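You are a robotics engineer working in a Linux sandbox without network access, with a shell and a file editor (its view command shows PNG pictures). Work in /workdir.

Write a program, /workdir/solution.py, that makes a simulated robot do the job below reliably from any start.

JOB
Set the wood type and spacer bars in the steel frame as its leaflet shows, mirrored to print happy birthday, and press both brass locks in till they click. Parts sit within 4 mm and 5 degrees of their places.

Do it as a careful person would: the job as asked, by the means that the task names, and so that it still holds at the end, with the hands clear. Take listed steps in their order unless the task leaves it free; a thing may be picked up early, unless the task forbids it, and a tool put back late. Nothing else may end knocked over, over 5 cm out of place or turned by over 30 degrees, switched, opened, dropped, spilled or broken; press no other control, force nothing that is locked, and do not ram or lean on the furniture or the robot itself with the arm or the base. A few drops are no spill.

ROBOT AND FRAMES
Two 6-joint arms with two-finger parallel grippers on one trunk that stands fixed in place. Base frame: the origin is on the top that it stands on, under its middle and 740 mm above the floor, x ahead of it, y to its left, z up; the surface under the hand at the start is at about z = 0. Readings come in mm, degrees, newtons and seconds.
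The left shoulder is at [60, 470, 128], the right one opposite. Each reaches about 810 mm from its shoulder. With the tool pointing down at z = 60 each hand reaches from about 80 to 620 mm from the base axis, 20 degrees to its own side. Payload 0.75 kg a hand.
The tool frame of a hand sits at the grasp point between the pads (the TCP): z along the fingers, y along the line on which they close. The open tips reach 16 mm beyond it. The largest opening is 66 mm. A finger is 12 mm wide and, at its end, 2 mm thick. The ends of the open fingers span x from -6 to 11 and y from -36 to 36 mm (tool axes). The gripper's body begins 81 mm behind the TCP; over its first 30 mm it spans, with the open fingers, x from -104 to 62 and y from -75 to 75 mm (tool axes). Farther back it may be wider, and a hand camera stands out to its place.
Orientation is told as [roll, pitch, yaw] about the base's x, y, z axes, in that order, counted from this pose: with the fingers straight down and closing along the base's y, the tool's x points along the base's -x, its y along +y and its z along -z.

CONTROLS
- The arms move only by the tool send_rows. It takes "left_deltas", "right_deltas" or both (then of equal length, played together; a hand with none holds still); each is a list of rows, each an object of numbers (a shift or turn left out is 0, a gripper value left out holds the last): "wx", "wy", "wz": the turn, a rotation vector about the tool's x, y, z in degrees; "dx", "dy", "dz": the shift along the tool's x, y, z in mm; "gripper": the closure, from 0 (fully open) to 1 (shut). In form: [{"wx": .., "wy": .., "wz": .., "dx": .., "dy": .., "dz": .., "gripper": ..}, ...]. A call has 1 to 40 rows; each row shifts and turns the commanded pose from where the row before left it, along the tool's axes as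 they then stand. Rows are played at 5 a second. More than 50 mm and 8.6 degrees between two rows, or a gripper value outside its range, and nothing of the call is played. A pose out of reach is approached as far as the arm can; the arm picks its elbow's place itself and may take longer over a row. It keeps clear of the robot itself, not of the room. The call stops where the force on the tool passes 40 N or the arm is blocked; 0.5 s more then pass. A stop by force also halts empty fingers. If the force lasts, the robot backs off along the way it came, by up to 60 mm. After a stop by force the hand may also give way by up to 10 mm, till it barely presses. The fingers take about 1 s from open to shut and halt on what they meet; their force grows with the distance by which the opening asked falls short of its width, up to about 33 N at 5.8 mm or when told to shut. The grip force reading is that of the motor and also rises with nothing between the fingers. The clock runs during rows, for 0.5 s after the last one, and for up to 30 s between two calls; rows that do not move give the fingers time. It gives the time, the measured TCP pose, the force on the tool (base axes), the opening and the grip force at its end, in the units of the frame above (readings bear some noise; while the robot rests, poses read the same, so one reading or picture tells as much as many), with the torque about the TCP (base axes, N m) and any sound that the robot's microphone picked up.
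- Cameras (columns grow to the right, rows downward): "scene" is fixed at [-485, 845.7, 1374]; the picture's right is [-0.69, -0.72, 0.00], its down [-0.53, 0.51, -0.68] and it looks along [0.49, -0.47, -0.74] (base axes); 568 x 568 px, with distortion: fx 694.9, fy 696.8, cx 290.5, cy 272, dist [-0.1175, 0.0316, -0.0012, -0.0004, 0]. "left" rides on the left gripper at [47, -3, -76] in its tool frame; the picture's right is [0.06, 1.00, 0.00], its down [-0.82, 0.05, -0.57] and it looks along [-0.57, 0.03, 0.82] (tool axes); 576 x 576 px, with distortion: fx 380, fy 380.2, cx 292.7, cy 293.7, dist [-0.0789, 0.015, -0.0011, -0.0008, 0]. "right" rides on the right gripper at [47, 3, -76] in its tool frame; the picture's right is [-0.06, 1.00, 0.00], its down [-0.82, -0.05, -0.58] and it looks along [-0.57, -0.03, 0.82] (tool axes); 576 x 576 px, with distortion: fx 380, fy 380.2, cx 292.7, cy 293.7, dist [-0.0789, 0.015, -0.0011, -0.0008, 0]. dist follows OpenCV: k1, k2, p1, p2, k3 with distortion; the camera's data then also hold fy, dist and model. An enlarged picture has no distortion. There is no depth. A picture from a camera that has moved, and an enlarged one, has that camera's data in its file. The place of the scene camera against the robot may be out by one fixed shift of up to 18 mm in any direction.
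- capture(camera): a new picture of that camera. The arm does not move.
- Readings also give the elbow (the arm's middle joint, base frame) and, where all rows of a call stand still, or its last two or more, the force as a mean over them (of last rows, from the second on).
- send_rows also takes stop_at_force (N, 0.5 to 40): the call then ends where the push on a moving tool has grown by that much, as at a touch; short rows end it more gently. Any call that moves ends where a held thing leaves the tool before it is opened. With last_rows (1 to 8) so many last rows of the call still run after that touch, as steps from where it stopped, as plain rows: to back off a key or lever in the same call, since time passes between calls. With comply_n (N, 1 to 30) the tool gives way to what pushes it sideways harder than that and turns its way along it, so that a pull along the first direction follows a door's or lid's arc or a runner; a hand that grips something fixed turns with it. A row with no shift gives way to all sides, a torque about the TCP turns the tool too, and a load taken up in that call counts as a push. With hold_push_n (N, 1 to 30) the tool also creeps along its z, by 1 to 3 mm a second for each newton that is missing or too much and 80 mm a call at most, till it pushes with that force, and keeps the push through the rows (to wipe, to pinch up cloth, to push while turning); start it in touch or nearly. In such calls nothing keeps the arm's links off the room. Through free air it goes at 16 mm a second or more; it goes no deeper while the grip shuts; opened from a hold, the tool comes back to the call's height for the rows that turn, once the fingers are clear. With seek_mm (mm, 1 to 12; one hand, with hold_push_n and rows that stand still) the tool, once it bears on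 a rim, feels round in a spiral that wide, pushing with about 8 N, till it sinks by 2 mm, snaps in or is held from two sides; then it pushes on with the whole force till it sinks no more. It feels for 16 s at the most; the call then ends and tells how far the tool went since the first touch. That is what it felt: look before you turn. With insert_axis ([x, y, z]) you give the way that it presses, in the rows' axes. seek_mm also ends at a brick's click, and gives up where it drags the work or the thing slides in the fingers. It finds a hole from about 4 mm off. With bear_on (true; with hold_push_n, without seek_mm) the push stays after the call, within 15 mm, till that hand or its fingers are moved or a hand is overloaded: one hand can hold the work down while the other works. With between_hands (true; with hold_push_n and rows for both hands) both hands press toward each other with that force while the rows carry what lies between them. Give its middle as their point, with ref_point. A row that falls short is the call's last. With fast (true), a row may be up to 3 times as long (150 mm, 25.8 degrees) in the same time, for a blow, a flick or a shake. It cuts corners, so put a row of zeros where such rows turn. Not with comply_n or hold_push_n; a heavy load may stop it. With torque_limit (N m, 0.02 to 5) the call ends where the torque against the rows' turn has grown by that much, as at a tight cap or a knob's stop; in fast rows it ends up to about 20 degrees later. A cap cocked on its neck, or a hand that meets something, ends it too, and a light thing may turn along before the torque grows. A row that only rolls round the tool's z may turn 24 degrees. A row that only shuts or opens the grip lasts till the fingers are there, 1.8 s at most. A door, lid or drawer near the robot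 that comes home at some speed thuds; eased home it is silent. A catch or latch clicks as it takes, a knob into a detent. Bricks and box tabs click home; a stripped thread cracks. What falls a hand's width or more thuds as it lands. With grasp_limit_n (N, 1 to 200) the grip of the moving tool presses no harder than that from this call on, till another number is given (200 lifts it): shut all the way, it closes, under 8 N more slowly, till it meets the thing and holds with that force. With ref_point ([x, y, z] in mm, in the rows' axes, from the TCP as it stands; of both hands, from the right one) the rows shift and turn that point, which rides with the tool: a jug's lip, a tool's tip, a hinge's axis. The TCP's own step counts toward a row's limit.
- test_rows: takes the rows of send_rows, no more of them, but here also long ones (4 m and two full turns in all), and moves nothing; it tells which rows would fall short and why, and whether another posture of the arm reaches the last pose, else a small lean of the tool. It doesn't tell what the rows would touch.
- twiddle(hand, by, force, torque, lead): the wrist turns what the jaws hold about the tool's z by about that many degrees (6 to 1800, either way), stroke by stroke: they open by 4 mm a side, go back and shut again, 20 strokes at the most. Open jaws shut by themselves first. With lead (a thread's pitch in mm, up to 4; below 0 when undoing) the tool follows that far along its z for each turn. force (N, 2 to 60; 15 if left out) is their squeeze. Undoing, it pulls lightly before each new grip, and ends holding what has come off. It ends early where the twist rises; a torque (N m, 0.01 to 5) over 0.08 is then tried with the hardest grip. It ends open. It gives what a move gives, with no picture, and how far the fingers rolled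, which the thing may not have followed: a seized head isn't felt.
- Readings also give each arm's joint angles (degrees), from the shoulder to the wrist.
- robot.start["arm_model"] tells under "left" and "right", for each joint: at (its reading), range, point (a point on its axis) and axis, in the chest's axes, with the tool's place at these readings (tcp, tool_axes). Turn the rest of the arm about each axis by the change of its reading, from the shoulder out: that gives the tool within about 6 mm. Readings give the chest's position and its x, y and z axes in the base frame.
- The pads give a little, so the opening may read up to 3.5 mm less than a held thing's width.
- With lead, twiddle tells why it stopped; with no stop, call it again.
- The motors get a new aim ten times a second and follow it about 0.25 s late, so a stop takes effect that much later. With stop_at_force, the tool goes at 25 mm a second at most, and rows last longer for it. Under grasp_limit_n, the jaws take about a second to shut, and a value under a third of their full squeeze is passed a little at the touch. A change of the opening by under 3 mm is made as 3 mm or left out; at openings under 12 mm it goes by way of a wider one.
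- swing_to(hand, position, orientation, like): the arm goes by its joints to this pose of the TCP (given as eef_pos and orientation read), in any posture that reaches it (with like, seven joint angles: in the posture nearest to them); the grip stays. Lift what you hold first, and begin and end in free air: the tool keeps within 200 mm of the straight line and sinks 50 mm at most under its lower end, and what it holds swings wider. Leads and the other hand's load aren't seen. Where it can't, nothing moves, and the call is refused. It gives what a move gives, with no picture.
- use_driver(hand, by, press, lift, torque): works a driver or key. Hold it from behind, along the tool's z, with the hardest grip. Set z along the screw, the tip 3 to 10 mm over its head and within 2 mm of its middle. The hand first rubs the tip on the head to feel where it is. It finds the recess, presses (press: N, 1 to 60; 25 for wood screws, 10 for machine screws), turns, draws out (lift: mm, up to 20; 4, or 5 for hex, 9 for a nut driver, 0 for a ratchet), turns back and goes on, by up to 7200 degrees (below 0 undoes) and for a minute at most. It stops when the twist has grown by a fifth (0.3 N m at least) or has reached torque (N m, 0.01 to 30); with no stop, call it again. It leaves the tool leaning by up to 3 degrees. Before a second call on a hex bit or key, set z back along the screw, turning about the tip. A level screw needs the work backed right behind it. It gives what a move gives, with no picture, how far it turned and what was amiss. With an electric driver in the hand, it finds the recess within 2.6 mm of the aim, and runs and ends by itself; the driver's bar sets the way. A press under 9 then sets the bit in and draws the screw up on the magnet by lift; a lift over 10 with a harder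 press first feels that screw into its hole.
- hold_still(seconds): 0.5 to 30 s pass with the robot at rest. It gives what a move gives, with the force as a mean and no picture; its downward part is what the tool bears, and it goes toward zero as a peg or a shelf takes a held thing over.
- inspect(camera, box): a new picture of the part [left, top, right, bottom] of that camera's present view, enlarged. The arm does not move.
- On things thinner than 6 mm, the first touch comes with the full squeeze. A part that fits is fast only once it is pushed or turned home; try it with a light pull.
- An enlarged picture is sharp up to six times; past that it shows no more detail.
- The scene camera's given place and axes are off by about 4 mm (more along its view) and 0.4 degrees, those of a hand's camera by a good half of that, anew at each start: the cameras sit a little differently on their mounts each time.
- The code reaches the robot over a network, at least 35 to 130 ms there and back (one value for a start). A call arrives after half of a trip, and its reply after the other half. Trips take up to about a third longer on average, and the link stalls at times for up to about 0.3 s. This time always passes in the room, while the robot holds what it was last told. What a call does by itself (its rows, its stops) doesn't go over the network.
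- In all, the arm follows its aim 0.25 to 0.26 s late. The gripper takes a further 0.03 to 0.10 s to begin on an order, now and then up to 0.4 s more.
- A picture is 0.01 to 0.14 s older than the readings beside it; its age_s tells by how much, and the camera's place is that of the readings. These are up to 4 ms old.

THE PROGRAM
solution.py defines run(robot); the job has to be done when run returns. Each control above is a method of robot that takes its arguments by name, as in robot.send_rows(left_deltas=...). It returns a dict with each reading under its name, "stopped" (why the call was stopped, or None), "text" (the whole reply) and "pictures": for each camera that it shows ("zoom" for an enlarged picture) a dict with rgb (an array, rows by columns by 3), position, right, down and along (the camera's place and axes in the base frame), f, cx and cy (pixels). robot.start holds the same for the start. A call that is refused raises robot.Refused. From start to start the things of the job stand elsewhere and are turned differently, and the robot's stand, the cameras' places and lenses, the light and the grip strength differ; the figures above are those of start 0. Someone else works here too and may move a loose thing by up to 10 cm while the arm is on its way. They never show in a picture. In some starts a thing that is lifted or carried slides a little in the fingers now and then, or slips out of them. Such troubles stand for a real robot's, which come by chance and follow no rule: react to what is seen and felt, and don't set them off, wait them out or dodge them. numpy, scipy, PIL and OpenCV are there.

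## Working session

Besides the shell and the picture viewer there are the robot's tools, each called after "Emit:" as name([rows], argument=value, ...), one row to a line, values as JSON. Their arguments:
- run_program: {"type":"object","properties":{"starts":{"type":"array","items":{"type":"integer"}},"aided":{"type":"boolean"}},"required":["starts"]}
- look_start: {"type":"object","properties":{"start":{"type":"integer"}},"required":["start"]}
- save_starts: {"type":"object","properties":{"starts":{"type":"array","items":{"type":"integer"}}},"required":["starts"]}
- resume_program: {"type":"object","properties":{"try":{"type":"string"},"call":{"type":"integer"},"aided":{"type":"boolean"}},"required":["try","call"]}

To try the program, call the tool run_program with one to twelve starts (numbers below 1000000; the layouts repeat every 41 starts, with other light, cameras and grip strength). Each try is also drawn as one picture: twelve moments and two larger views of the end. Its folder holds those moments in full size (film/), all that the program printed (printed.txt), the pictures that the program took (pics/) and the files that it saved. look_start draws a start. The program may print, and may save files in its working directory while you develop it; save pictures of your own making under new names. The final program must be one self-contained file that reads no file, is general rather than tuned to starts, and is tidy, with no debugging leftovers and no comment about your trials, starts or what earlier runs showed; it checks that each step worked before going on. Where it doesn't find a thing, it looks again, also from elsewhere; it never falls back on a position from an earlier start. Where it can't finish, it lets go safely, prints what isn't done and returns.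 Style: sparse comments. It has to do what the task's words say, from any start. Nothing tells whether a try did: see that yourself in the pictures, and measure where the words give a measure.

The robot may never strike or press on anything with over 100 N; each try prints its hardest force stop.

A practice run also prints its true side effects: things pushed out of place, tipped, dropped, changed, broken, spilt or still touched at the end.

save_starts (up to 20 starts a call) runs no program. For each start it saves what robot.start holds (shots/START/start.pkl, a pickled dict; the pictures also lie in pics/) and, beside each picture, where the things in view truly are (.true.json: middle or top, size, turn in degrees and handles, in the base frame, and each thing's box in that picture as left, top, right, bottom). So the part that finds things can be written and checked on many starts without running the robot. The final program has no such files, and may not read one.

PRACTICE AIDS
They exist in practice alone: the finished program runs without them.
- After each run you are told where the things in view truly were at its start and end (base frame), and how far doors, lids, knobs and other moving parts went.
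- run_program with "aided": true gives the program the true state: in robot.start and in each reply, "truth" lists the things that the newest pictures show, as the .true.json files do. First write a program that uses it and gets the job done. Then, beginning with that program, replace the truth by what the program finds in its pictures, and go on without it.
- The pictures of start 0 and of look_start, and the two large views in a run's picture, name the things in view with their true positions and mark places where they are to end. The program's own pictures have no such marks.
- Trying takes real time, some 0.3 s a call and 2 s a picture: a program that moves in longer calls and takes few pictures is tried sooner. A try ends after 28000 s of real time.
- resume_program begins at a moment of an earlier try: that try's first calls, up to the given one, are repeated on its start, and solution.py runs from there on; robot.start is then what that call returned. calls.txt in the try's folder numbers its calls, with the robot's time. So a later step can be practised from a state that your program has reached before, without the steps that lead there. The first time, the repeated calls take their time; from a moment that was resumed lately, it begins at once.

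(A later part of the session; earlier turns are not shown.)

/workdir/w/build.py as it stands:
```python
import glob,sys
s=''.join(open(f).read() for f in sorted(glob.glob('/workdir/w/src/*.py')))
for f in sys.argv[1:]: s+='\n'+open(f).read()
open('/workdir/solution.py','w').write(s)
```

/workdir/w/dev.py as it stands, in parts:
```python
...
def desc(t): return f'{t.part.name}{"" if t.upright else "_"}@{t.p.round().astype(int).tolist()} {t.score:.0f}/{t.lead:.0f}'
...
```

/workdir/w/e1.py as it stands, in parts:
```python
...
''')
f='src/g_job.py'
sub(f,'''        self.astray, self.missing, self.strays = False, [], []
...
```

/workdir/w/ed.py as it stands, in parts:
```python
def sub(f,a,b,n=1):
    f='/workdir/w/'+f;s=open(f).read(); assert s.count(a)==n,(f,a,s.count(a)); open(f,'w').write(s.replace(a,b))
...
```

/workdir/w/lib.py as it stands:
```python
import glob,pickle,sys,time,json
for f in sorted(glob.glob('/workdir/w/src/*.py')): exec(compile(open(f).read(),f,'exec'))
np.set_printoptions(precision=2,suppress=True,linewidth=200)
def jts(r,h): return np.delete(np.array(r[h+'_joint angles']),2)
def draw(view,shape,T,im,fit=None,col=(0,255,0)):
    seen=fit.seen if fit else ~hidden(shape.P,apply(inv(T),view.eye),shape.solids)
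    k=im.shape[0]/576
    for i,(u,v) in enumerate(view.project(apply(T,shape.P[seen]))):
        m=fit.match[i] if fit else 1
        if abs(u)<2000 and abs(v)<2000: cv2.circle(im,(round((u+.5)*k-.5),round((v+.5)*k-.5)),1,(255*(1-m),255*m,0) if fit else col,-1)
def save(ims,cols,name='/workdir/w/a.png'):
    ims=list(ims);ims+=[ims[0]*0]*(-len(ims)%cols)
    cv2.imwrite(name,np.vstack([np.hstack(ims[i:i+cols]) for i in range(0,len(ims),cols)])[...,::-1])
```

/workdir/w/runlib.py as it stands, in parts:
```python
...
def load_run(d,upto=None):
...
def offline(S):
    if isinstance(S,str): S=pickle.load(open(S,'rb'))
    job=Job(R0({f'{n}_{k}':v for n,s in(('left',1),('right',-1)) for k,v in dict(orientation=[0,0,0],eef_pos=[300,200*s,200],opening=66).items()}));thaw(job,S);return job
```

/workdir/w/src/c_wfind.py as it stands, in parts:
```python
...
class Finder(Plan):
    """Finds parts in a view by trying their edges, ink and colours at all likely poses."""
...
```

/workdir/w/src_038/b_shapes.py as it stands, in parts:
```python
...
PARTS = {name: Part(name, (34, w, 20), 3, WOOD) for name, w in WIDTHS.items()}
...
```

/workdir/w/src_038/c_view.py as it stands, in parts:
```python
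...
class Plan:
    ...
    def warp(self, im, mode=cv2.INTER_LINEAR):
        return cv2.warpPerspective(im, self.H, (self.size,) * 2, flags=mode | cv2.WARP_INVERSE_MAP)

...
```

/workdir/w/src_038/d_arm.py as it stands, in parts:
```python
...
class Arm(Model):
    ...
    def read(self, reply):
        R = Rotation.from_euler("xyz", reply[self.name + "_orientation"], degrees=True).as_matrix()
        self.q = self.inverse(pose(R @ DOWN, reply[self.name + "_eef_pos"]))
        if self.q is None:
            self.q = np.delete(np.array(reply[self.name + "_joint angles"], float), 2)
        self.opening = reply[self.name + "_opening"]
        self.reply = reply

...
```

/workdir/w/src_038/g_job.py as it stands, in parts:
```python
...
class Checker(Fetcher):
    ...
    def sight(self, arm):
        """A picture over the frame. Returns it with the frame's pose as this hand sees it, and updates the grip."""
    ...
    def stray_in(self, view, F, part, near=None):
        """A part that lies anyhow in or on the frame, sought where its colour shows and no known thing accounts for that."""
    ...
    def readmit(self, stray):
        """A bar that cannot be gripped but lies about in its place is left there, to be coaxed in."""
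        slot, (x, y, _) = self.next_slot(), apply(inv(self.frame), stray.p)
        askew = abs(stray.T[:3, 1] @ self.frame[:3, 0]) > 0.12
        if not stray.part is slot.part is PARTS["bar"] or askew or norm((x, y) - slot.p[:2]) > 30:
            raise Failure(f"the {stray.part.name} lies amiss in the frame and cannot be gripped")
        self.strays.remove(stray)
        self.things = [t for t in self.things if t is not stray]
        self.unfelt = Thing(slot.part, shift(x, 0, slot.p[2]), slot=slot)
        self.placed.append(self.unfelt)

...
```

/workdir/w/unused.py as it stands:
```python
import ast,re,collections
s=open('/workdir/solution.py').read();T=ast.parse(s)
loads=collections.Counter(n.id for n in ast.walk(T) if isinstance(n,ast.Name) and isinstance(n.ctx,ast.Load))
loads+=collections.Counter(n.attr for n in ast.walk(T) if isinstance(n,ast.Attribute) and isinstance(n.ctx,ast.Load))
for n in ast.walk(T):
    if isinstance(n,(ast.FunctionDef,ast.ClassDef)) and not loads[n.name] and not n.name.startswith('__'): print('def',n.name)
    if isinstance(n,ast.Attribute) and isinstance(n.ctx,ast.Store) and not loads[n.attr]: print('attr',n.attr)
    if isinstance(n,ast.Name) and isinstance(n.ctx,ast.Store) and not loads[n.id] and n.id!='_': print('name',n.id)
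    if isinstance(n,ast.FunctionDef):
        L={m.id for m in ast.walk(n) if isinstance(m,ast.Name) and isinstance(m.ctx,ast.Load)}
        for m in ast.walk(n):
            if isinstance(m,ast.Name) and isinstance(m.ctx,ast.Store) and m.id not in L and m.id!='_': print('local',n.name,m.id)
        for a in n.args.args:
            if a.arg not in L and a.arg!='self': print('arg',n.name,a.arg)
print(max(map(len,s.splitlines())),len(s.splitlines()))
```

```bash
cd /workdir/w; cat src/a_geom.py src/b_shapes.py src/d_arm.py
```

```text
import contextlib
import copy
import itertools

import cv2
import numpy as np
from numpy.lib.stride_tricks import sliding_window_view
from numpy.linalg import inv, norm
from scipy.spatial.transform import Rotation

cv2.setNumThreads(1)


class Failure(Exception):
    """The job cannot be finished."""


class Mishap(Exception):
    """A step went wrong and is to be tried again."""


def Rx(deg):
    c, s = np.cos(np.radians(deg)), np.sin(np.radians(deg))
    return np.array([[1, 0, 0], [0, c, -s], [0, s, c]])


def Ry(deg):
    c, s = np.cos(np.radians(deg)), np.sin(np.radians(deg))
    return np.array([[c, 0, s], [0, 1, 0], [-s, 0, c]])


def Rz(deg):
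    c, s = np.cos(np.radians(deg)), np.sin(np.radians(deg))
    return np.array([[c, -s, 0], [s, c, 0], [0, 0, 1]])


EYE = np.eye(3)
DOWN = np.diag([-1.0, 1.0, -1.0])


def pose(R=EYE, p=(0, 0, 0)):
    T = np.eye(4)
    T[:3, :3], T[:3, 3] = R, p
    return T


def shift(x=0, y=0, z=0):
    return pose(EYE, (x, y, z))


def apply(T, P):
    return np.asarray(P, float) @ T[:3, :3].T + T[:3, 3]


def turn(deg):
    return cv2.Rodrigues(np.radians(np.asarray(deg, float)))[0]


def twist(v):
    return pose(turn(v[3:]), v[:3])


def untwist(T):
    return np.r_[T[:3, 3], Rotation.from_matrix(T[:3, :3]).as_rotvec(degrees=True)]


def heading(T):
    return np.degrees(np.arctan2(T[1, 0] - T[0, 1], T[0, 0] + T[1, 1]))


def level(T, z):
    return pose(Rz(heading(T)), (*T[:2, 3], z))


def unit(v):
    return v / (norm(v, axis=-1, keepdims=True) + 1e-12)


def angle(a, b):
    return np.degrees(np.arccos(np.clip(unit(a) @ unit(b), -1, 1)))


def span(x0, x1, y0, y1, z0, z1):
    """A box as (pose, half sizes)."""
    return shift((x0 + x1) / 2, (y0 + y1) / 2, (z0 + z1) / 2), np.abs([x1 - x0, y1 - y0, z1 - z0]) / 2


def moved(T, boxes):
    return [(T @ B, half) for B, half in boxes]


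def grid(*axes):
    return np.array(list(itertools.product(*axes)), float)


CORNERS = grid(*[(-1, 1)] * 3)


def corners(box):
    return apply(box[0], CORNERS * box[1])


def distance(P, box):
    """Signed distance of points from a box."""
    d = np.abs((P - box[0][:3, 3]) @ box[0][:3, :3]) - box[1]
    return norm(np.maximum(d, 0), axis=-1) + np.minimum(d.max(-1), 0)


def hidden(P, eye, boxes):
    out = np.zeros(len(P), bool)
    for T, half in boxes:
        a = (P - T[:3, 3]) @ T[:3, :3]
        d = (eye - P) @ T[:3, :3] + 1e-9
        t1, t2 = (0.15 - half - a) / d, (half - 0.15 - a) / d
        near, far = np.minimum(t1, t2).max(1), np.maximum(t1, t2).min(1)
        out |= (near < far) & (far > 0) & (near < 1)
    return out


def along(segments, step):
    """Points and directions sampled along line segments."""
    P, D = [], []
    for a, b in np.asarray(segments, float):
        n = max(1, round(norm(b - a) / step))
        P.append(a + np.outer((np.arange(n) + 0.5) / n, b - a))
        D.append(np.tile(unit(b - a), (n, 1)))
    return np.vstack(P), np.vstack(D)




# Measures in mm. A part's x runs up its letter, its z out of its face; its origin is the body's middle.
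ROWS = (("flower", "Y", "P", "P", "A", "H", "flower"), ("Y", "A", "D", "H", "T", "R", "I", "B"))
WIDTHS = dict(flower=28, H=22, A=24, P=20, Y=20, B=21, I=12, R=22, T=19, D=22)
SLAB, SLAB_SIZE = 9.0, (338, 802)
FLOOR, RIM = 5.0, 15.0
FAR, SIDE, TEETH, NEAR, NOTCH = 66.7, 82.0, -54.7, -68.8, (17.0, 63.0)
OUTER = (80.6, 96.0)
WOOD, INK, BRASS, ORANGE, SHADED_WOOD = range(8, 13)


def bowl(stem, tip, top, bottom):
    r = min((top - bottom) / 2, 8.5)
    a = np.radians(np.arange(0, 181, 12))
    arc = np.column_stack([tip + r * (1 - np.sin(a)), np.where(a < np.pi / 2, top - r, bottom + r) + r * np.cos(a)])
    return [(stem, top), *arc, (stem, bottom)]


def stem(u):
    return [(u, -18), (u, 18)]


GLYPHS = dict(
    H=[stem(-7.1), stem(7.1), [(-7, 0), (7, 0)]],
    I=[stem(0)],
    T=[stem(0), [(-9, 12.6), (9, 12.6)]],
    Y=[[(-7, 18), (0, -2), (7, 18)], [(0, -2), (0, -18)]],
    A=[[(-8.5, -18), (0, 16), (8.5, -18)], [(-5, -6.2), (5, -6.2)]],
    P=[stem(6), bowl(6, -5.7, 12.6, -1.6)],
    R=[stem(7), bowl(7, -6.7, 12.6, -0.5), [(-0.3, -0.5), (-7.7, -18)]],
    B=[stem(6.5), bowl(6.5, -5.5, 12.6, 0.6), bowl(6.5, -6.5, 0.6, -12.6)],
    D=[stem(7), bowl(7, -7, 12.6, -12.6)],
)


def ink_of(name, half, k=8):
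    """The dark marks on a part's face, drawn at k pixels per mm as seen from above."""
    mid = np.array([half[1], half[0]]) * k
    im = np.zeros((2 * mid[::-1]).astype(int) + 1, np.uint8)

    def px(uv):
        return np.round(mid + np.multiply(uv, (k, -k))).astype(np.int32)

    if name == "flower":
        for r, size, a in [(0, 2.7, 0)] + [(7.1, 3.15, np.radians(30 + 60 * i)) for i in range(6)]:
            cv2.circle(im, px((r * np.cos(a), r * np.sin(a))).tolist(), round(size * k), 1, -1)
    elif name in GLYPHS:
        cv2.polylines(im, [px(line) for line in GLYPHS[name]], False, 1, round(3.7 * k))
        im[:5 * k // 2] = im[-5 * k // 2:] = im[:, :2 * k] = im[:, -2 * k:] = 0
    return im, lambda p: ((mid - p) / k)[..., ::-1]


class Shape:
    """A thing's edges (points P, directions D) and its solid boxes."""

    def __init__(self, segments, solids, step):
        self.P, self.D = along(segments, step)
        self.solids = solids


class Part(Shape):
    def __init__(self, name, size, relief, colour):
        self.name, self.half, self.colour = name, np.array(size) / 2, colour
        self.kind = name if name in ("bar", "lock") else "block"
        self.twofold = name in ("flower", "H", "I", "bar", "lock")
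        self.bulk = shift(z=relief / 2), self.half + (0, 0, relief / 2)
        ends = CORNERS * self.half
        segments = [(a, b) for a, b in itertools.combinations(ends, 2) if (a != b).sum() == 1]
        super().__init__(segments, [(shift(), self.half)], 4 if name == "bar" else 2)
        self.rim = along(segments, 8 if name == "bar" else 4)
        self.body = len(self.P)
        ink, to_mm = ink_of(name, self.half)
        top = self.half[2] + relief
        for c in cv2.findContours(ink, cv2.RETR_LIST, cv2.CHAIN_APPROX_NONE)[0]:
            xy = to_mm(c[:, 0])
            d = np.roll(xy, -5, 0) - np.roll(xy, 5, 0)
            keep = [i for i in range(8, len(xy), 20) if norm(d[i]) > 1.1]
            self.P = np.vstack([self.P, np.column_stack([xy[keep], np.full(len(keep), top)])])
            self.D = np.vstack([self.D, np.column_stack([unit(d[keep]), np.zeros(len(keep))])])
        spots = []
        for axis, s in itertools.product(range(3), (-1, 1)):
            if (axis, s) == (2, 1) and ink.any():
                continue
            grids = [np.linspace(-h + 2.5, h - 2.5, max(2, round(h / 4))) for h in self.half]
            grids[axis] = [s * self.half[axis]]
            face = list(itertools.product(*grids))
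            spots += [(*p, *(s * EYE[axis]), 4 * self.half.prod() / self.half[axis] / len(face), colour) for p in face]
        for area, z, kind, least in ((ink, top, INK, 9), (1 - ink, top - relief / 3, colour, 11)) if ink.any() else ():
            depth = cv2.distanceTransform(np.pad(area, 1), cv2.DIST_L2, 3)[1:-1, 1:-1]
            found = []
            while depth.max() >= min(least, 1.2 * 8 * relief + 1):
                v, u = np.unravel_index(depth.argmax(), depth.shape)
                found.append(to_mm(np.array([u, v])))
                cv2.circle(depth, (int(u), int(v)), 30, 0, -1)
            spots += [(*p, z, 0, 0, 1, area.sum() / 64 / len(found), kind) for p in found]
        self.spots = np.array(spots)
        uv = grid(*(np.arange(12, n - 8, 10) for n in ink.shape[::-1])).astype(int)
        self.pattern = cv2.blur(ink.astype(np.float32), (7, 7))[uv[:, 1], uv[:, 0]]
        self.face = np.column_stack([to_mm(uv), np.full(len(uv), top)])

    def drop(self, R):
        """How far the part reaches below its origin when turned by R."""
        return -corners((pose(R) @ self.bulk[0], self.bulk[1]))[:, 2].min()


def frame_shape():
    (X, Y), (n0, n1) = OUTER, NOTCH
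    half = [(FAR, SIDE), (TEETH, SIDE), (TEETH, n1), (NEAR, n1), (NEAR, n0), (TEETH, n0)]
    inner = half + [(x, -y) for x, y in half[::-1]]
    segments = []
    for ring, low in (([(X, Y), (X, -Y), (-X, -Y), (-X, Y)], 0), (inner, FLOOR)):
        segments += [((*a, z), (*b, z)) for a, b in zip(ring, ring[1:] + ring[:1]) for z in (low, RIM)]
    walls = [(FAR, X, -Y, Y), (-X, NEAR, -Y, Y), (-X, X, SIDE, Y), (-X, X, -Y, -SIDE),
             (-X, TEETH, -n0, n0), (-X, TEETH, n1, Y), (-X, TEETH, -Y, -n1)]
    return Shape(segments, [span(*w, 0, RIM) for w in walls] + [span(-X, X, -Y, Y, 0, FLOOR)], 4)


def finger_shape(opening, length=45):
    segments = []
    for s in (-1, 1):
        y, z = s * opening / 2, 16 - length
        back = y + s * 0.04 * length
        segments += [((-1.5, y, 16), (8.6, y, 16)), ((-1.5, y, 16), (-1.5 - 0.17 * length, back, z)),
                     ((8.6, y + s * 1.5, 16), (8.6 + 0.24 * length, y + s * (1.5 + 0.32 * length), z))]
    return Shape(segments, [], 1.5)


FRAME = frame_shape()
PARTS = {name: Part(name, (34, w, 20), 3, WOOD) for name, w in WIDTHS.items()}
PARTS["bar"] = Part("bar", (17, 162, 15), 0, ORANGE)
PARTS["lock"] = Part("lock", (13, 45, 22), 0, BRASS)


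UPPER, FORE, HAND, BEND = 305.85, 300.0, 199.75, 11.23
LIMITS = np.array([[-120, 76.5], [-104, 70], [2, 178], [-175, 175], [-105, 126], [-175, 175.0]])
EASY = np.array([[-113, 75], [-97, 65], [28, 158], [-110, 110], [12, 121], [-168, 168.0]])


def in_range(q, limits, spare=0):
    return q is not None and (q >= limits[:, 0] + spare).all() and (q <= limits[:, 1] - spare).all()


def adjoint(T):
    """Carries a small shift and turn (mm, degrees) out of T's axes."""
    R, p = T[:3, :3], T[:3, 3]
    A = np.zeros((6, 6))
    A[:3, :3] = A[3:, 3:] = R
    A[:3, 3:] = np.radians(np.cross(p, R.T).T)
    return A


class Model:
    """An arm's kinematics, and how its true place differs from its readings, learnt from pictures of the frame."""

    SPREAD = np.array([15, 2, 2, 4, 3, 4] + [100, 100, 3] + [0.3, 0.3, 0.3] + [0.4, 0.4, 0.4])
    NOISE = doubt(0.6, 0.6, 0.6, 0.15, 0.15, 0.15)

    def __init__(self, side):
        self.side, self.shoulder = side, np.array([60, 470 * side, 128.0])
        self.forget()

    def forget(self):
        s = self.side
        axes = [[0.0598 * s, -0.8166, -0.5742], [0.9982, 0.0489 * s, 0.0344 * s], [0, -0.5752, 0.818]]
        self.mount = pose(Rotation.from_matrix(axes).as_matrix(), (47, -3 * s, -76))
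        self.x, self.cov = np.zeros(len(self.SPREAD)), np.diag(self.SPREAD ** 2)
        self.sightings = []

    def chain(self, q):
        A = Rz(-self.side * q[0])
        B = A @ Ry(q[1] + q[2])
        C = B @ Rz(-self.side * q[3])
        R = C @ Ry(q[4]) @ Rz(-self.side * q[5])
        elbow = self.shoulder + UPPER * (A @ Ry(q[1] + BEND))[:, 2]
        wrist = elbow + FORE * B[:, 2]
        axes = np.array([-self.side * A[:, 2], A[:, 1], A[:, 1], -self.side * B[:, 2], C[:, 1], -self.side * R[:, 2]])
        return pose(R, wrist + HAND * R[:, 2]), axes, np.array([self.shoulder] * 2 + [elbow] + [wrist] * 3)

    def forward(self, q):
        return self.chain(q)[0]

    def inverse(self, T):
        R, s = T[:3, :3], self.side
        w = T[:3, 3] - HAND * R[:, 2] - self.shoulder
        c = (w @ w - UPPER ** 2 - FORE ** 2) / (2 * UPPER * FORE)
        if abs(c) > 1:
            return None
        e = np.arccos(c)
        q0 = -s * np.degrees(np.arctan2(w[1], w[0]))
        q1 = np.degrees(np.arctan2(np.hypot(w[0], w[1]), w[2]) - np.arctan2(FORE * np.sin(e), UPPER + FORE * c)) - BEND
        q2 = np.degrees(e) + BEND
        M = (Rz(-s * q0) @ Ry(q1 + q2)).T @ R
        wrist = -s * np.arctan2(M[1, 2], M[0, 2]), np.arccos(np.clip(M[2, 2], -1, 1)), -s * np.arctan2(M[2, 1], -M[2, 0])
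        return np.r_[q0, q1, q2, np.degrees(wrist)]

    def loads(self, q):
        """How far each joint's outer mass hangs off its axis."""
        T, axes, points = self.chain(q)
        lever = np.cross(T[:3, 3] - 100 * T[:3, 2] - points, (0, 0, -1))
        out = np.zeros((6, 3))
        out[[1, 2, 3, 4], [0, 1, 2, 2]] = ((lever * axes).sum(1) / (0.1, 400, 300, 100, 100, 100))[1:5]
        return out

    def tool(self, q):
        return shift(*self.x[6:9]) @ self.forward(q + self.x[:6] + self.loads(q) @ self.x[12:])

    def joints(self, T):
        """The joint readings at which the tool truly stands at T."""
        q = self.inverse(shift(*-self.x[6:9]) @ T)
        return None if q is None else q - self.x[:6] - self.loads(q - self.x[:6]) @ self.x[12:]

    def camera(self, q):
        """The camera's pose, and how it moves (in its own axes) with each learnt value."""
        load = self.loads(q)
        T, axes, points = self.chain(q + self.x[:6] + load @ self.x[12:])
        C = T @ self.mount @ pose(turn(self.x[9:12]))
        R, J = C[:3, :3], np.zeros((6, len(self.x)))
        J[:3, :6], J[3:, :6] = np.radians(np.cross(axes, C[:3, 3] - points) @ R).T, (axes @ R).T
        J[:3, 6:9], J[3:, 9:12], J[:, 12:] = R.T, EYE, J[:, :6] @ load
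        return shift(*self.x[6:9]) @ C, J

    def camera_doubt(self, q):
        J = self.camera(q)[1]
        return J @ self.cov @ J.T + self.NOISE

    def learn(self, q, C, info):
        """Takes in that the camera stood at C, as sure as info says."""
        self.sightings.append((q, C, inv(inv(info + 1e-6 * np.eye(6)) + self.NOISE)))
        self.solve()

    def solve(self):
        """Fits the learnt values to all sightings. Returns how badly each one fits."""
        for _ in range(3):
            A, b = np.diag(self.SPREAD ** -2.0), -self.x / self.SPREAD ** 2
            misfits = []
            for q, C, weight in self.sightings:
                model, J = self.camera(q)
                r = untwist(inv(model) @ C)
                misfits.append(r @ weight @ r)
                if len(self.sightings) > 4:
                    weight = weight / (1 + misfits[-1] / 30)
                A, b = A + J.T @ weight @ J, b + J.T @ weight @ r
            self.cov = inv(A)
            self.x = self.x + self.cov @ b
        return np.array(misfits)


BODY = np.vstack([
    grid(np.linspace(-40, 62, 7), np.linspace(-75, 75, 9), (-81,)), grid((-40, 10, 62), (-75, 0, 75), (-115,)),
    grid((-60, -80, -104), np.linspace(-45, 45, 5), (-88,)), grid((-104,), (-45, 0, 45), (-135,)),
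    grid((40, 55), (-20, 0, 20), (-74,)), grid((-45, 45), (-45, 45), (-160, -200, -235))])
FINGER = np.array([(x, y, 16 - d) for d in (0, 4, 9, 15, 22, 30, 40, 52, 66, 82) for y in (0.04 * d, 1.5 + 0.32 * d)
                   for x in np.linspace(-1.5 - 0.17 * d, 8.6 + 0.24 * d, 3)])


def fingers(opening):
    one = FINGER + (0, opening / 2, 0)
    return np.vstack([one, one * (1, -1, 1)])


class Arm(Model):
    """Moves an arm. Weight and friction leave each joint short of its aim, so aims lead by that much."""

    PLAY = np.array([0.32, 0.1, 0.42, 0.13, 0.08, 0.28])
    SAG = np.array([0.97, 0.6, 0.48])

    def __init__(self, robot, name):
        super().__init__(1 if name == "left" else -1)
        self.robot, self.name = robot, name
        self.read(robot.start)
        self.goal, self.aim, self.adrift = self.q, self.aim_for(self.q), False
        self.held, self.lost, self.clicks = None, None, 0

    @property
    def T(self):
        return self.tool(self.q)

    def read(self, reply):
        R = Rotation.from_euler("xyz", reply[self.name + "_orientation"], degrees=True).as_matrix()
        self.q = self.inverse(pose(R @ DOWN, reply[self.name + "_eef_pos"]))
        if self.q is None:
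            self.q = np.delete(np.array(reply[self.name + "_joint angles"], float), 2)
        self.opening = reply[self.name + "_opening"]
        self.reply = reply

    def reaches(self, T, ease=0):
        """The joints for a pose if it lies within the arm's easy range, by ease degrees."""
        q = self.joints(T)
        return q if in_range(q, EASY, ease * np.array([0.25, 0.5, 1, 1, 1, 1])) else None

    def cramped(self, q):
        p = self.forward(q)[:3, 3]
        return p[0] < 190 or norm(p[:2] - self.shoulder[:2]) < 215 or q[2] > 138

    def objection(self, qs):
        """Why the robot, which keeps clear of itself, would cut a path short, if it would."""
        if not any(self.cramped(q) for q in qs):
            return None
        text = self.robot.test_rows(**{self.name + "_deltas": self.rows(qs)})["text"]
        return text if "fall short" in text else None

    def aim_for(self, q):
        return self.forward(q - self.loads(q) @ self.SAG)

    def rows(self, qs):
        aim, rows = self.aim, []
        for q in qs:
            T = self.aim_for(q)
            rows.append(dict(zip(("dx", "dy", "dz", "wx", "wy", "wz"), untwist(inv(aim) @ T).round(5).tolist())))
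            aim = T
        return rows

    def send(self, rows, **options):
        try:
            self.read(self.robot.send_rows(**{self.name + "_deltas": rows}, **options))
        except self.robot.Refused as reason:
            raise Mishap(f"a move was refused: {reason}")
        self.clicks += any(sound in str(self.reply.get("heard")) for sound in ("snap", "click"))
        if self.reply["stopped"]:
            self.goal, self.aim, self.adrift = self.q, self.aim_for(self.q), True
        if self.held and self.opening < self.held.width - 6:
            self.lost, self.held = Thing(self.held.part, self.T @ inv(self.held.G)), None
            raise Mishap(f"the {self.lost.part.name} slipped out of the hand")
        if self.reply["stopped"]:
            raise Mishap("the arm was stopped")

    def follow(self, qs, openings=(), touching=False, **options):
        """Plays joint waypoints, and openings given with the numbers of their rows."""
        aims, lead, last = [], np.zeros(6), self.goal
        for q in qs:
            lead = np.clip(lead + (q - last) / 0.03, -1, 1)
            aims.append(q + lead * (self.PLAY + 0.5 * np.abs(self.loads(q)[:, 0])))
            last = q
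        rows = self.rows(aims + [aims[-1], aims[-1], last])
        for i, opening in openings:
            rows[i]["gripper"] = float(np.clip(1 - opening / 66, 0, 1))
        for i in range(0, len(rows), 40):
            self.send(rows[i:i + 40], **options)
        self.goal, self.aim = last, self.aim_for(last)
        off = self.T[:3, 3] - self.tool(last)[:3, 3]
        held_up = 11 < norm(off) < 25 and off[2] > -0.4 * norm(off) and not options.get("fast")
        if not touching and not held_up:
            trust = 1.0 if self.adrift or np.abs(last - self.q).max() > 1.7 else 0.3
            self.goal, self.aim, self.adrift = self.q, self.aim_for(last + trust * (self.q - last)), False

    def swings(self, qs):
        """Waypoints along a path that is straight in the joints, eased at both ends."""
        qs = np.array([self.goal, *qs])
        fine = np.vstack([qs[:1]] + [np.linspace(a, b, 9)[1:] for a, b in zip(qs, qs[1:])])
        poses = [self.forward(q) for q in fine]
        steps = np.array([untwist(inv(a) @ b) for a, b in zip(poses, poses[1:])])
        time = np.r_[0, np.cumsum(np.abs(np.column_stack([norm(steps[:, :3], axis=1), steps[:, 3:]]) / (38, 7, 7, 14)).max(1) + 1e-6)]
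        n = int(time[-1]) + 4
        speed = np.minimum(np.minimum(np.arange(n) + 0.7, n - np.arange(n) - 0.6) / 2.2, 1)
        ticks = np.cumsum(speed) / speed.sum() * time[-1]
        return list(np.column_stack([np.interp(ticks, time, joint) for joint in fine.T]))

    def glide(self, path, pace=8, **options):
        """Goes along straight lines through true poses, pace mm a row. A number in the path is an opening to take there."""
        qs, openings, last = [], [], self.tool(self.goal)
        for T in path:
            if np.isscalar(T):
                qs += [qs[-1]] * 3 if qs else [self.goal]
                openings.append((len(qs) - 1, T))
                qs.append(qs[-1])
                continue
            d = untwist(inv(last) @ T)
            n = int(max(norm(d[:3]), 3 * norm(d[3:])) / pace) + 1
            qs += [self.joints(last @ twist(d * (i + 1) / n)) for i in range(n)]
            last = T
        if not all(in_range(q, LIMITS) for q in qs):
            raise Mishap("a straight move is out of reach")
        self.follow(qs, openings, **options)

    def settle(self, path, within=2.0):
        """Goes along a path in free air, and corrects what friction has left."""
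        for _ in range(4):
            self.glide(path, 10)
            path = path[-1:]
            off = untwist(inv(path[0]) @ self.T)
            if norm(off[:3]) < within and norm(off[3:]) < 0.6 * within:
                break
        if norm(off[:3]) > 5:
            raise Mishap("something is in the hand's way")

    def view(self):
        view = View(self.robot.capture(camera=self.name)["pictures"][self.name], self.camera(self.q)[0])
        view.tool = view.T @ inv(self.mount)
        for P in finger_points(self.opening, 1.0):
            view.cover(view.free, apply(view.tool, P))
        return view


def find_fingers(view, arm):
    """How far the fingers appear from where the camera's mount puts them."""
    view, shape, cov = view.unmasked(), finger_shape(arm.opening), doubt(3, 3, 3, 0.02, 0.02, 0.02)
    fits = [view.fit(shape, view.tool @ shift(x, y), cov, (6, 4, 2.5, 1.5, 1), mean=view.tool) for x, y in grid((-2, 0, 2), (-2, 0, 2))]
    return (inv(view.tool) @ max(fits, key=lambda f: f.quality).T)[:3, 3]
```

```bash
cd /workdir/w; cat > t_sc.py <<'E'
exec(open('runlib.py').read())
ims=[]
for d,ns in (('028_start26',(526,528,535)),('029_start26',(644,646,678)),('031_start78',(570,572)),('031_start43',(344,))):
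    V,_=load_run('../runs/'+d)
    for n in ns:
        v=V[n];job=offline(v.state);arm=job.active;arm.view=lambda:v
        view,F=job.sight(arm)
        f=Finder(view,F[:2,3],200,None)
        near=job.strays[-1].p if job.strays else None
        s=job.stray_in(view,F,PARTS['bar'],near);print(d,n,near,s and desc(s))
        im=v.rgb.copy()
        if s: draw(v,PARTS['bar'],s.T,im)
        ims+=[cv2.resize(im,(320,320)),cv2.resize(f.warp(v.rgb),(320,320)),cv2.resize(np.dstack([(f.orange*255).astype(np.uint8)]*3),(320,320))]
save(ims,6)
E
python3 t_sc.py
```

```text
028_start26 526 None bar@[337, -15, 34] 514/0
028_start26 528 [337.45 -14.42  34.02] bar@[338, -29, 35] 485/0
028_start26 535 [332.13 -21.91  39.1 ] None
029_start26 644 None bar@[334, 1, 42] 390/0
029_start26 646 [334.38  -4.09  41.87] None
029_start26 678 None None
031_start78 570 None bar@[225, 0, 22] 536/0
031_start78 572 [224.5   0.2  22.3] bar@[227, -38, 35] 152/0
031_start43 344 [357.14  48.53  44.33] bar@[356, 48, 47] 401/0
```

View /workdir/w/a.png

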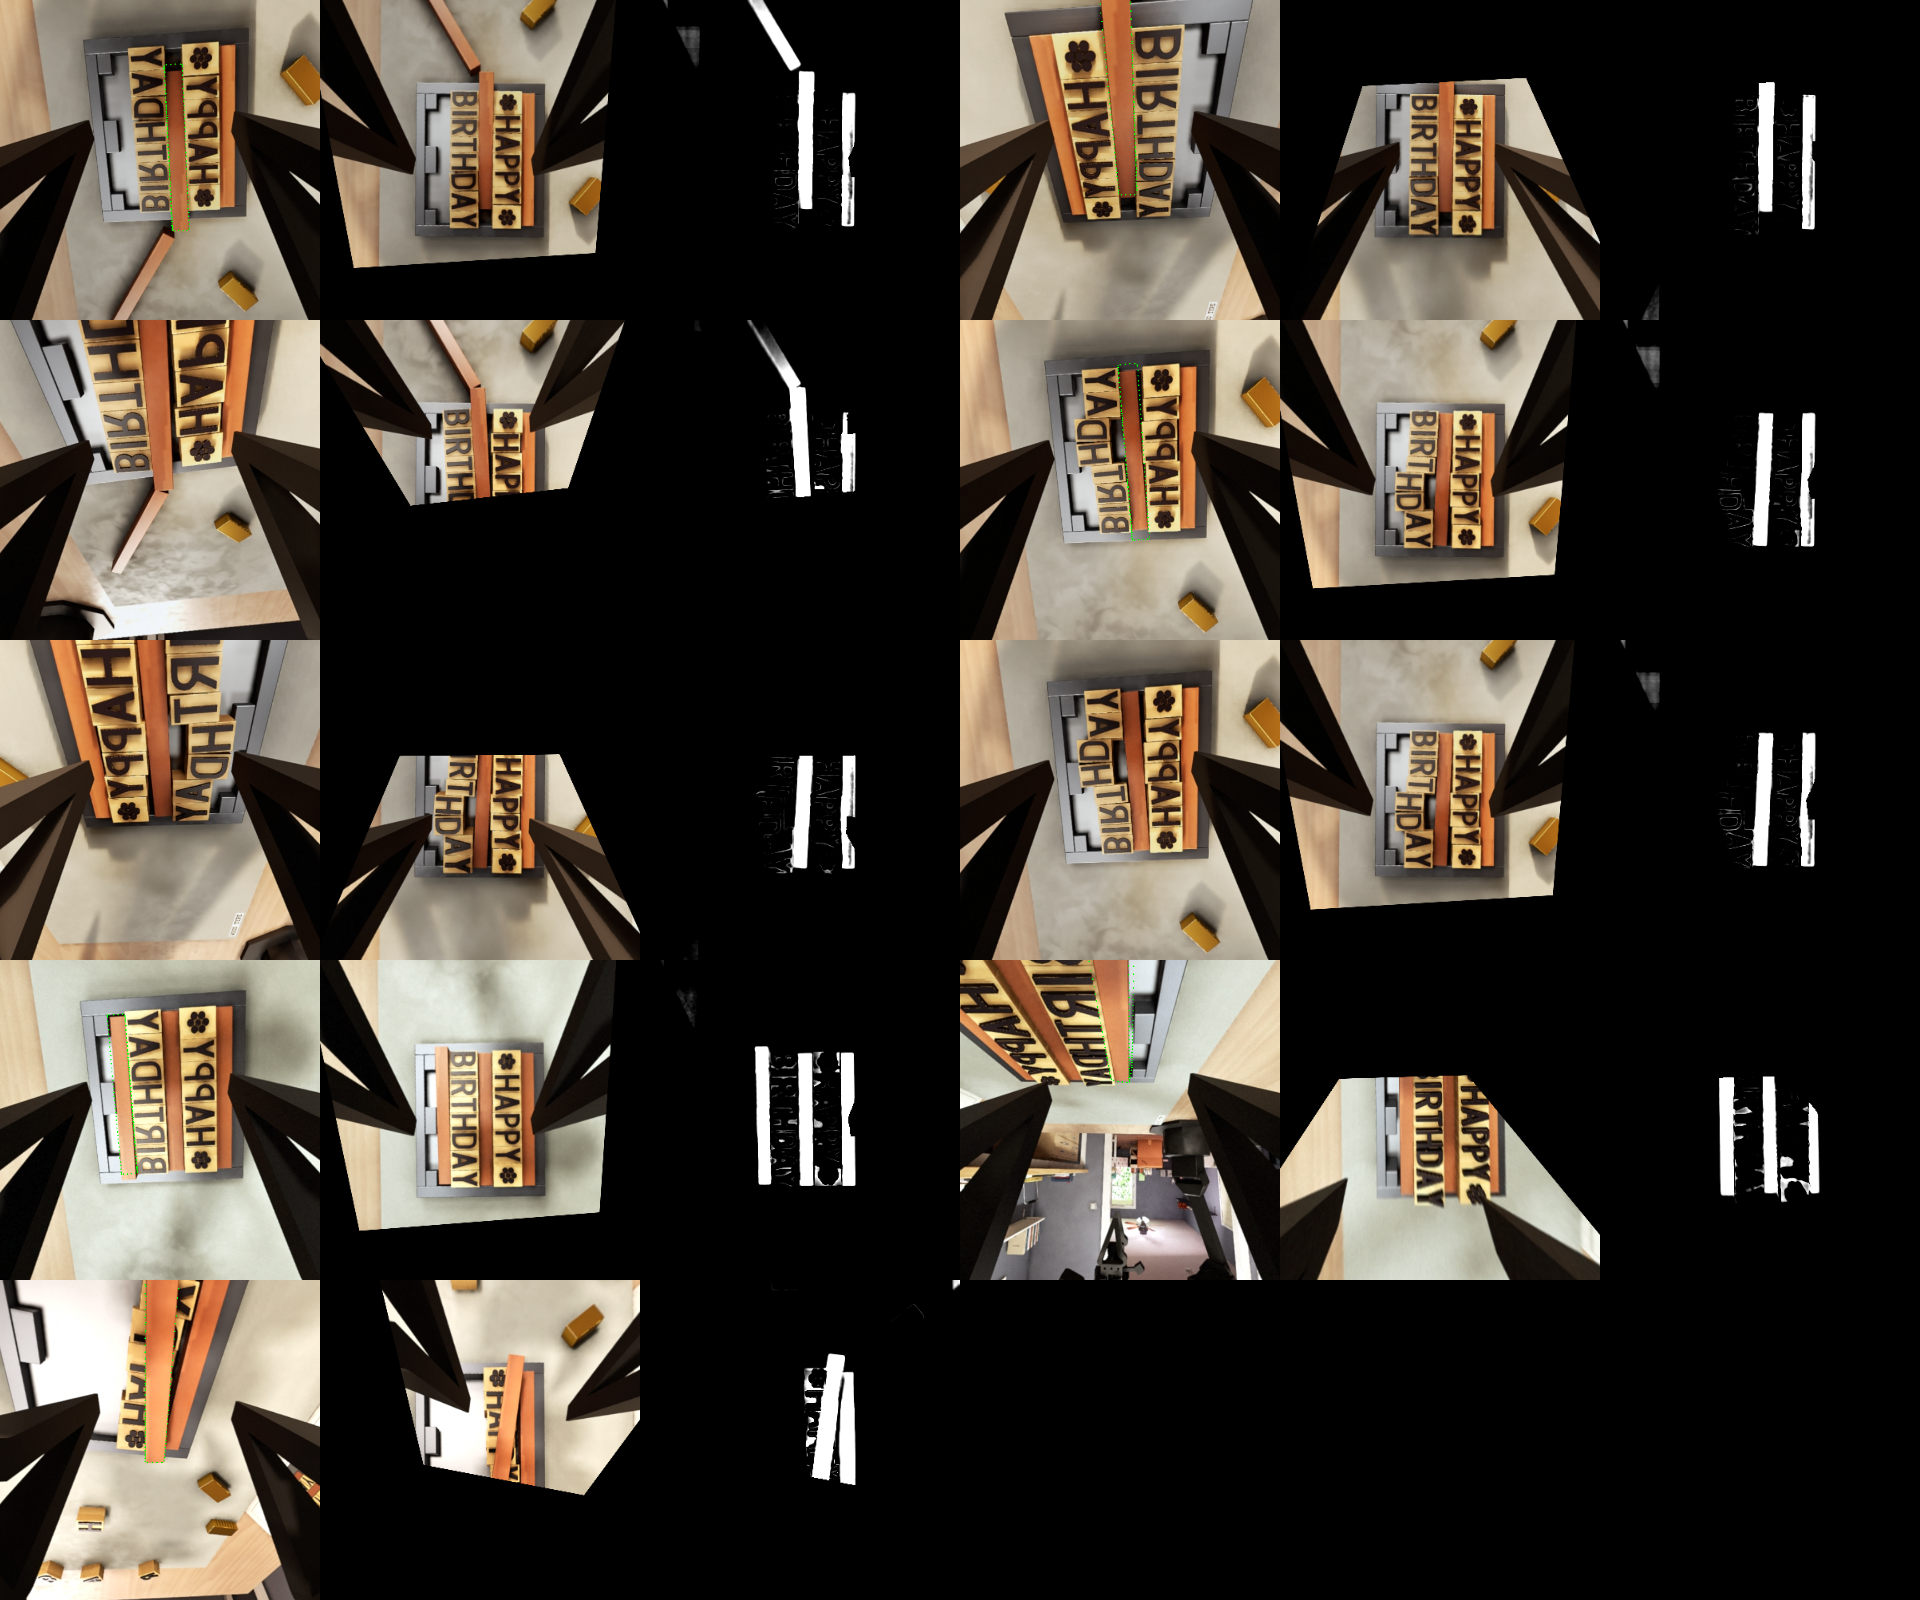

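```bash
cd /workdir/w; python3 - <<'E'
from ed import sub
sub('src/g_job.py','''            self.strays.remove(stray)
            self.missing.append(stray.part)
            if seen and''','''            if stray.part.kind == "bar" and stray.likely and not (seen and seen.score > stray.score):
                seen = stray  # From so near, only a piece of a bar shows.
            self.strays.remove(stray)
            self.missing.append(stray.part)
            if seen and''',1)
E
cat cfg.py; python3 build.py dev.py cfg.py; python3 -c "import ast;ast.parse(open('../solution.py').read())"
```

```text
RESUME=None;UNTIL=99;EXTRA=None;QUIET=True
```

Emit:
run_program(starts=[124,51])

```text
start 124: the program ran to its end; ended at 1572 s after 614 calls; force stops 0; side effects: none; picture: runs/040_start124/film.png
truly, at the start (base frame, mm): steel type frame middle [325.0, 0.0, 17.0], turned -90.0 degrees; flower block middle [495.0, 111.0, 21.0], turned -96.0 degrees; letter h block middle [226.0, -286.0, 21.0], turned 58.0 degrees; letter a block middle [255.0, 411.0, 17.0], turned -177.0 degrees; letter p block middle [444.0, -205.0, 21.0], turned 153.0 degrees; letter p block middle [233.0, 332.0, 21.0], turned 84.0 degrees; letter y block middle [166.0, -175.0, 10.0], turned 174.0 degrees; flower block middle [469.0, 200.0, 21.0], turned 30.0 degrees; letter b block middle [285.0, -256.0, 21.0], turned -129.0 degrees; letter i block middle [502.0, -135.0, 21.0], turned 64.0 degrees; letter r block middle [488.0, -55.0, 21.0], turned 51.0 degrees; letter t block middle [117.0, 185.0, 12.0], turned -66.0 degrees; letter h block middle [439.0, -124.0, 21.0], turned -89.0 degrees; letter d block middle [198.0, 393.0, 21.0], turned 34.0 degrees; letter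 a block middle [302.0, -313.0, 21.0], turned 102.0 degrees; letter y block middle [344.0, 288.0, 21.0], turned 15.0 degrees
truly, at the end (base frame, mm): steel type frame middle [326.0, -1.0, 17.0], turned -90.0 degrees; flower block middle [358.0, -68.0, 25.0], turned 90.0 degrees; letter h block middle [307.0, 3.0, 25.0], turned -90.0 degrees; letter a block middle [307.0, 48.0, 25.0], turned -90.0 degrees; letter p block middle [358.0, 22.0, 25.0], turned -90.0 degrees; letter p block middle [358.0, 2.0, 25.0], turned -90.0 degrees; letter y block middle [307.0, 71.0, 25.0], turned -90.0 degrees; flower block middle [358.0, 66.0, 25.0], turned -90.0 degrees; letter b block middle [307.0, -72.0, 25.0], turned -90.0 degrees; letter i block middle [307.0, -55.0, 25.0], turned 90.0 degrees; letter r block middle [307.0, -38.0, 25.0], turned -90.0 degrees; letter t block middle [307.0, -18.0, 25.0], turned -90.0 degrees; letter h block middle [358.0, -43.0, 25.0], turned 90.0 degrees; letter d block middle [307.0, 25.0, 25.0], turned -90.0 degrees; letter a block middle [358.0, -20.0, 25.0], turned -90.0 degrees; letter y block middle [358.0, 42.0, 25.0], turned -90.0 degrees
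  STOP 60 stopped in row 27 (left hand): the held thing left the tool; the commanded pose is now the measured one
  SOUND 60 heard thud
Trying again: the bar slipped out of the hand
  STOP 323 stopped in row 5 (left hand): the held thing left the tool; the commanded pose is now the measured one
Trying again: the T slipped out of the hand
== step 21 call 604 t 1547.5 cpu 166
DONE t 1569.0 []

start 51: the program ran to its end; ended at 1275 s after 533 calls; force stops 0; side effects: none; picture: runs/040_start51/film.png
truly, at the start (base frame, mm): steel type frame middle [325.0, 0.0, 17.0], turned -90.0 degrees; flower block middle [348.0, 202.0, 21.0], turned 42.0 degrees; letter h block middle [179.0, -141.0, 17.0], turned 86.0 degrees; letter a block middle [304.0, 277.0, 21.0], turned -176.0 degrees; letter p block middle [451.0, -167.0, 21.0], turned -85.0 degrees; letter p block middle [148.0, 161.0, 12.0], turned -90.0 degrees; letter y block middle [254.0, -135.0, 21.0], turned 102.0 degrees; flower block middle [315.0, 365.0, 21.0], turned 169.0 degrees; letter b block middle [181.0, -87.0, 17.0], turned 109.0 degrees; letter i block middle [353.0, 284.0, 21.0], turned 161.0 degrees; letter r block middle [366.0, -242.0, 21.0], turned 156.0 degrees; letter t block middle [205.0, 245.0, 21.0], turned -94.0 degrees; letter h block middle [461.0, -294.0, 21.0], turned -19.0 degrees; letter d block middle [149.0, 243.0, 12.0], turned -14.0 degrees; letter a block middle [308.0, -318.0, 21.0], turned 65.0 degrees; letter y block middle [439.0, 113.0, 21.0], turned 111.0 degrees
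truly, at the end (base frame, mm): steel type frame middle [326.0, -1.0, 17.0], turned -90.0 degrees; flower block middle [358.0, -68.0, 25.0], turned 90.0 degrees; letter h block middle [358.0, -43.0, 25.0], turned 90.0 degrees; letter a block middle [358.0, -20.0, 25.0], turned -90.0 degrees; letter p block middle [358.0, 2.0, 25.0], turned -90.0 degrees; letter p block middle [358.0, 22.0, 25.0], turned -90.0 degrees; letter y block middle [307.0, 71.0, 25.0], turned -90.0 degrees; flower block middle [358.0, 66.0, 25.0], turned -90.0 degrees; letter b block middle [307.0, -72.0, 25.0], turned -90.0 degrees; letter i block middle [307.0, -56.0, 25.0], turned -90.0 degrees; letter r block middle [307.0, -38.0, 25.0], turned -90.0 degrees; letter t block middle [307.0, -18.0, 25.0], turned -90.0 degrees; letter h block middle [307.0, 3.0, 25.0], turned -90.0 degrees; letter d block middle [307.0, 25.0, 25.0], turned -90.0 degrees; letter a block middle [307.0, 48.0, 25.0], turned -90.0 degrees; letter y block middle [358.0, 42.0, 25.0], turned -90.0 degrees
== step 21 call 524 t 1252.6 cpu 126
DONE t 1272.4 []
```

```bash
cd /workdir/w; cp -r src src_040; python3 build.py; python3 unused.py; wc -l ../solution.py; grep -n "#" ../solution.py; grep -n "open(\|pickle\|truth\|print(" ../solution.py; head -20 ../solution.py; tail -14 ../solution.py
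```

```text
def run
145 2055
2055 ../solution.py
132:# Measures in mm. A part's x runs up its letter, its z out of its face; its origin is the body's middle.
528:        # Where red is overexposed, a bar looks yellower.
1257:PADS = 1.1  # by how much the opening reads less than a held part's width
1573:                    # The grip tells that the bar lay on another side than it seemed to.
1786:                seen = stray  # From so near, only a piece of a bar shows.
2021:                print("Trying again:", mishap)
2052:        print("Stopped:", reason)
2055:    print("Not done: " + "; ".join(left) if left else "The type is set and both locks have clicked.")
import contextlib
import copy
import itertools

import cv2
import numpy as np
from numpy.lib.stride_tricks import sliding_window_view
from numpy.linalg import inv, norm
from scipy.spatial.transform import Rotation

cv2.setNumThreads(1)


class Failure(Exception):
    """The job cannot be finished."""


class Mishap(Exception):
    """A step went wrong and is to be tried again."""

            return out + [f"the last check failed: {mishap}"]
        amiss += [t for t in self.placed if t not in amiss and (norm(error(t)[:2]) > 4 or abs(error(t)[5]) > 5)]
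        return out + [f"the {t.part.name} looks out of place" for t in amiss]


def run(robot):
    job = Job(robot)
    try:
        job.work()
    except Exception as reason:
        print("Stopped:", reason)
    job.withdraw()
    left = job.shortcomings()
    print("Not done: " + "; ".join(left) if left else "The type is set and both locks have clicked.")
```

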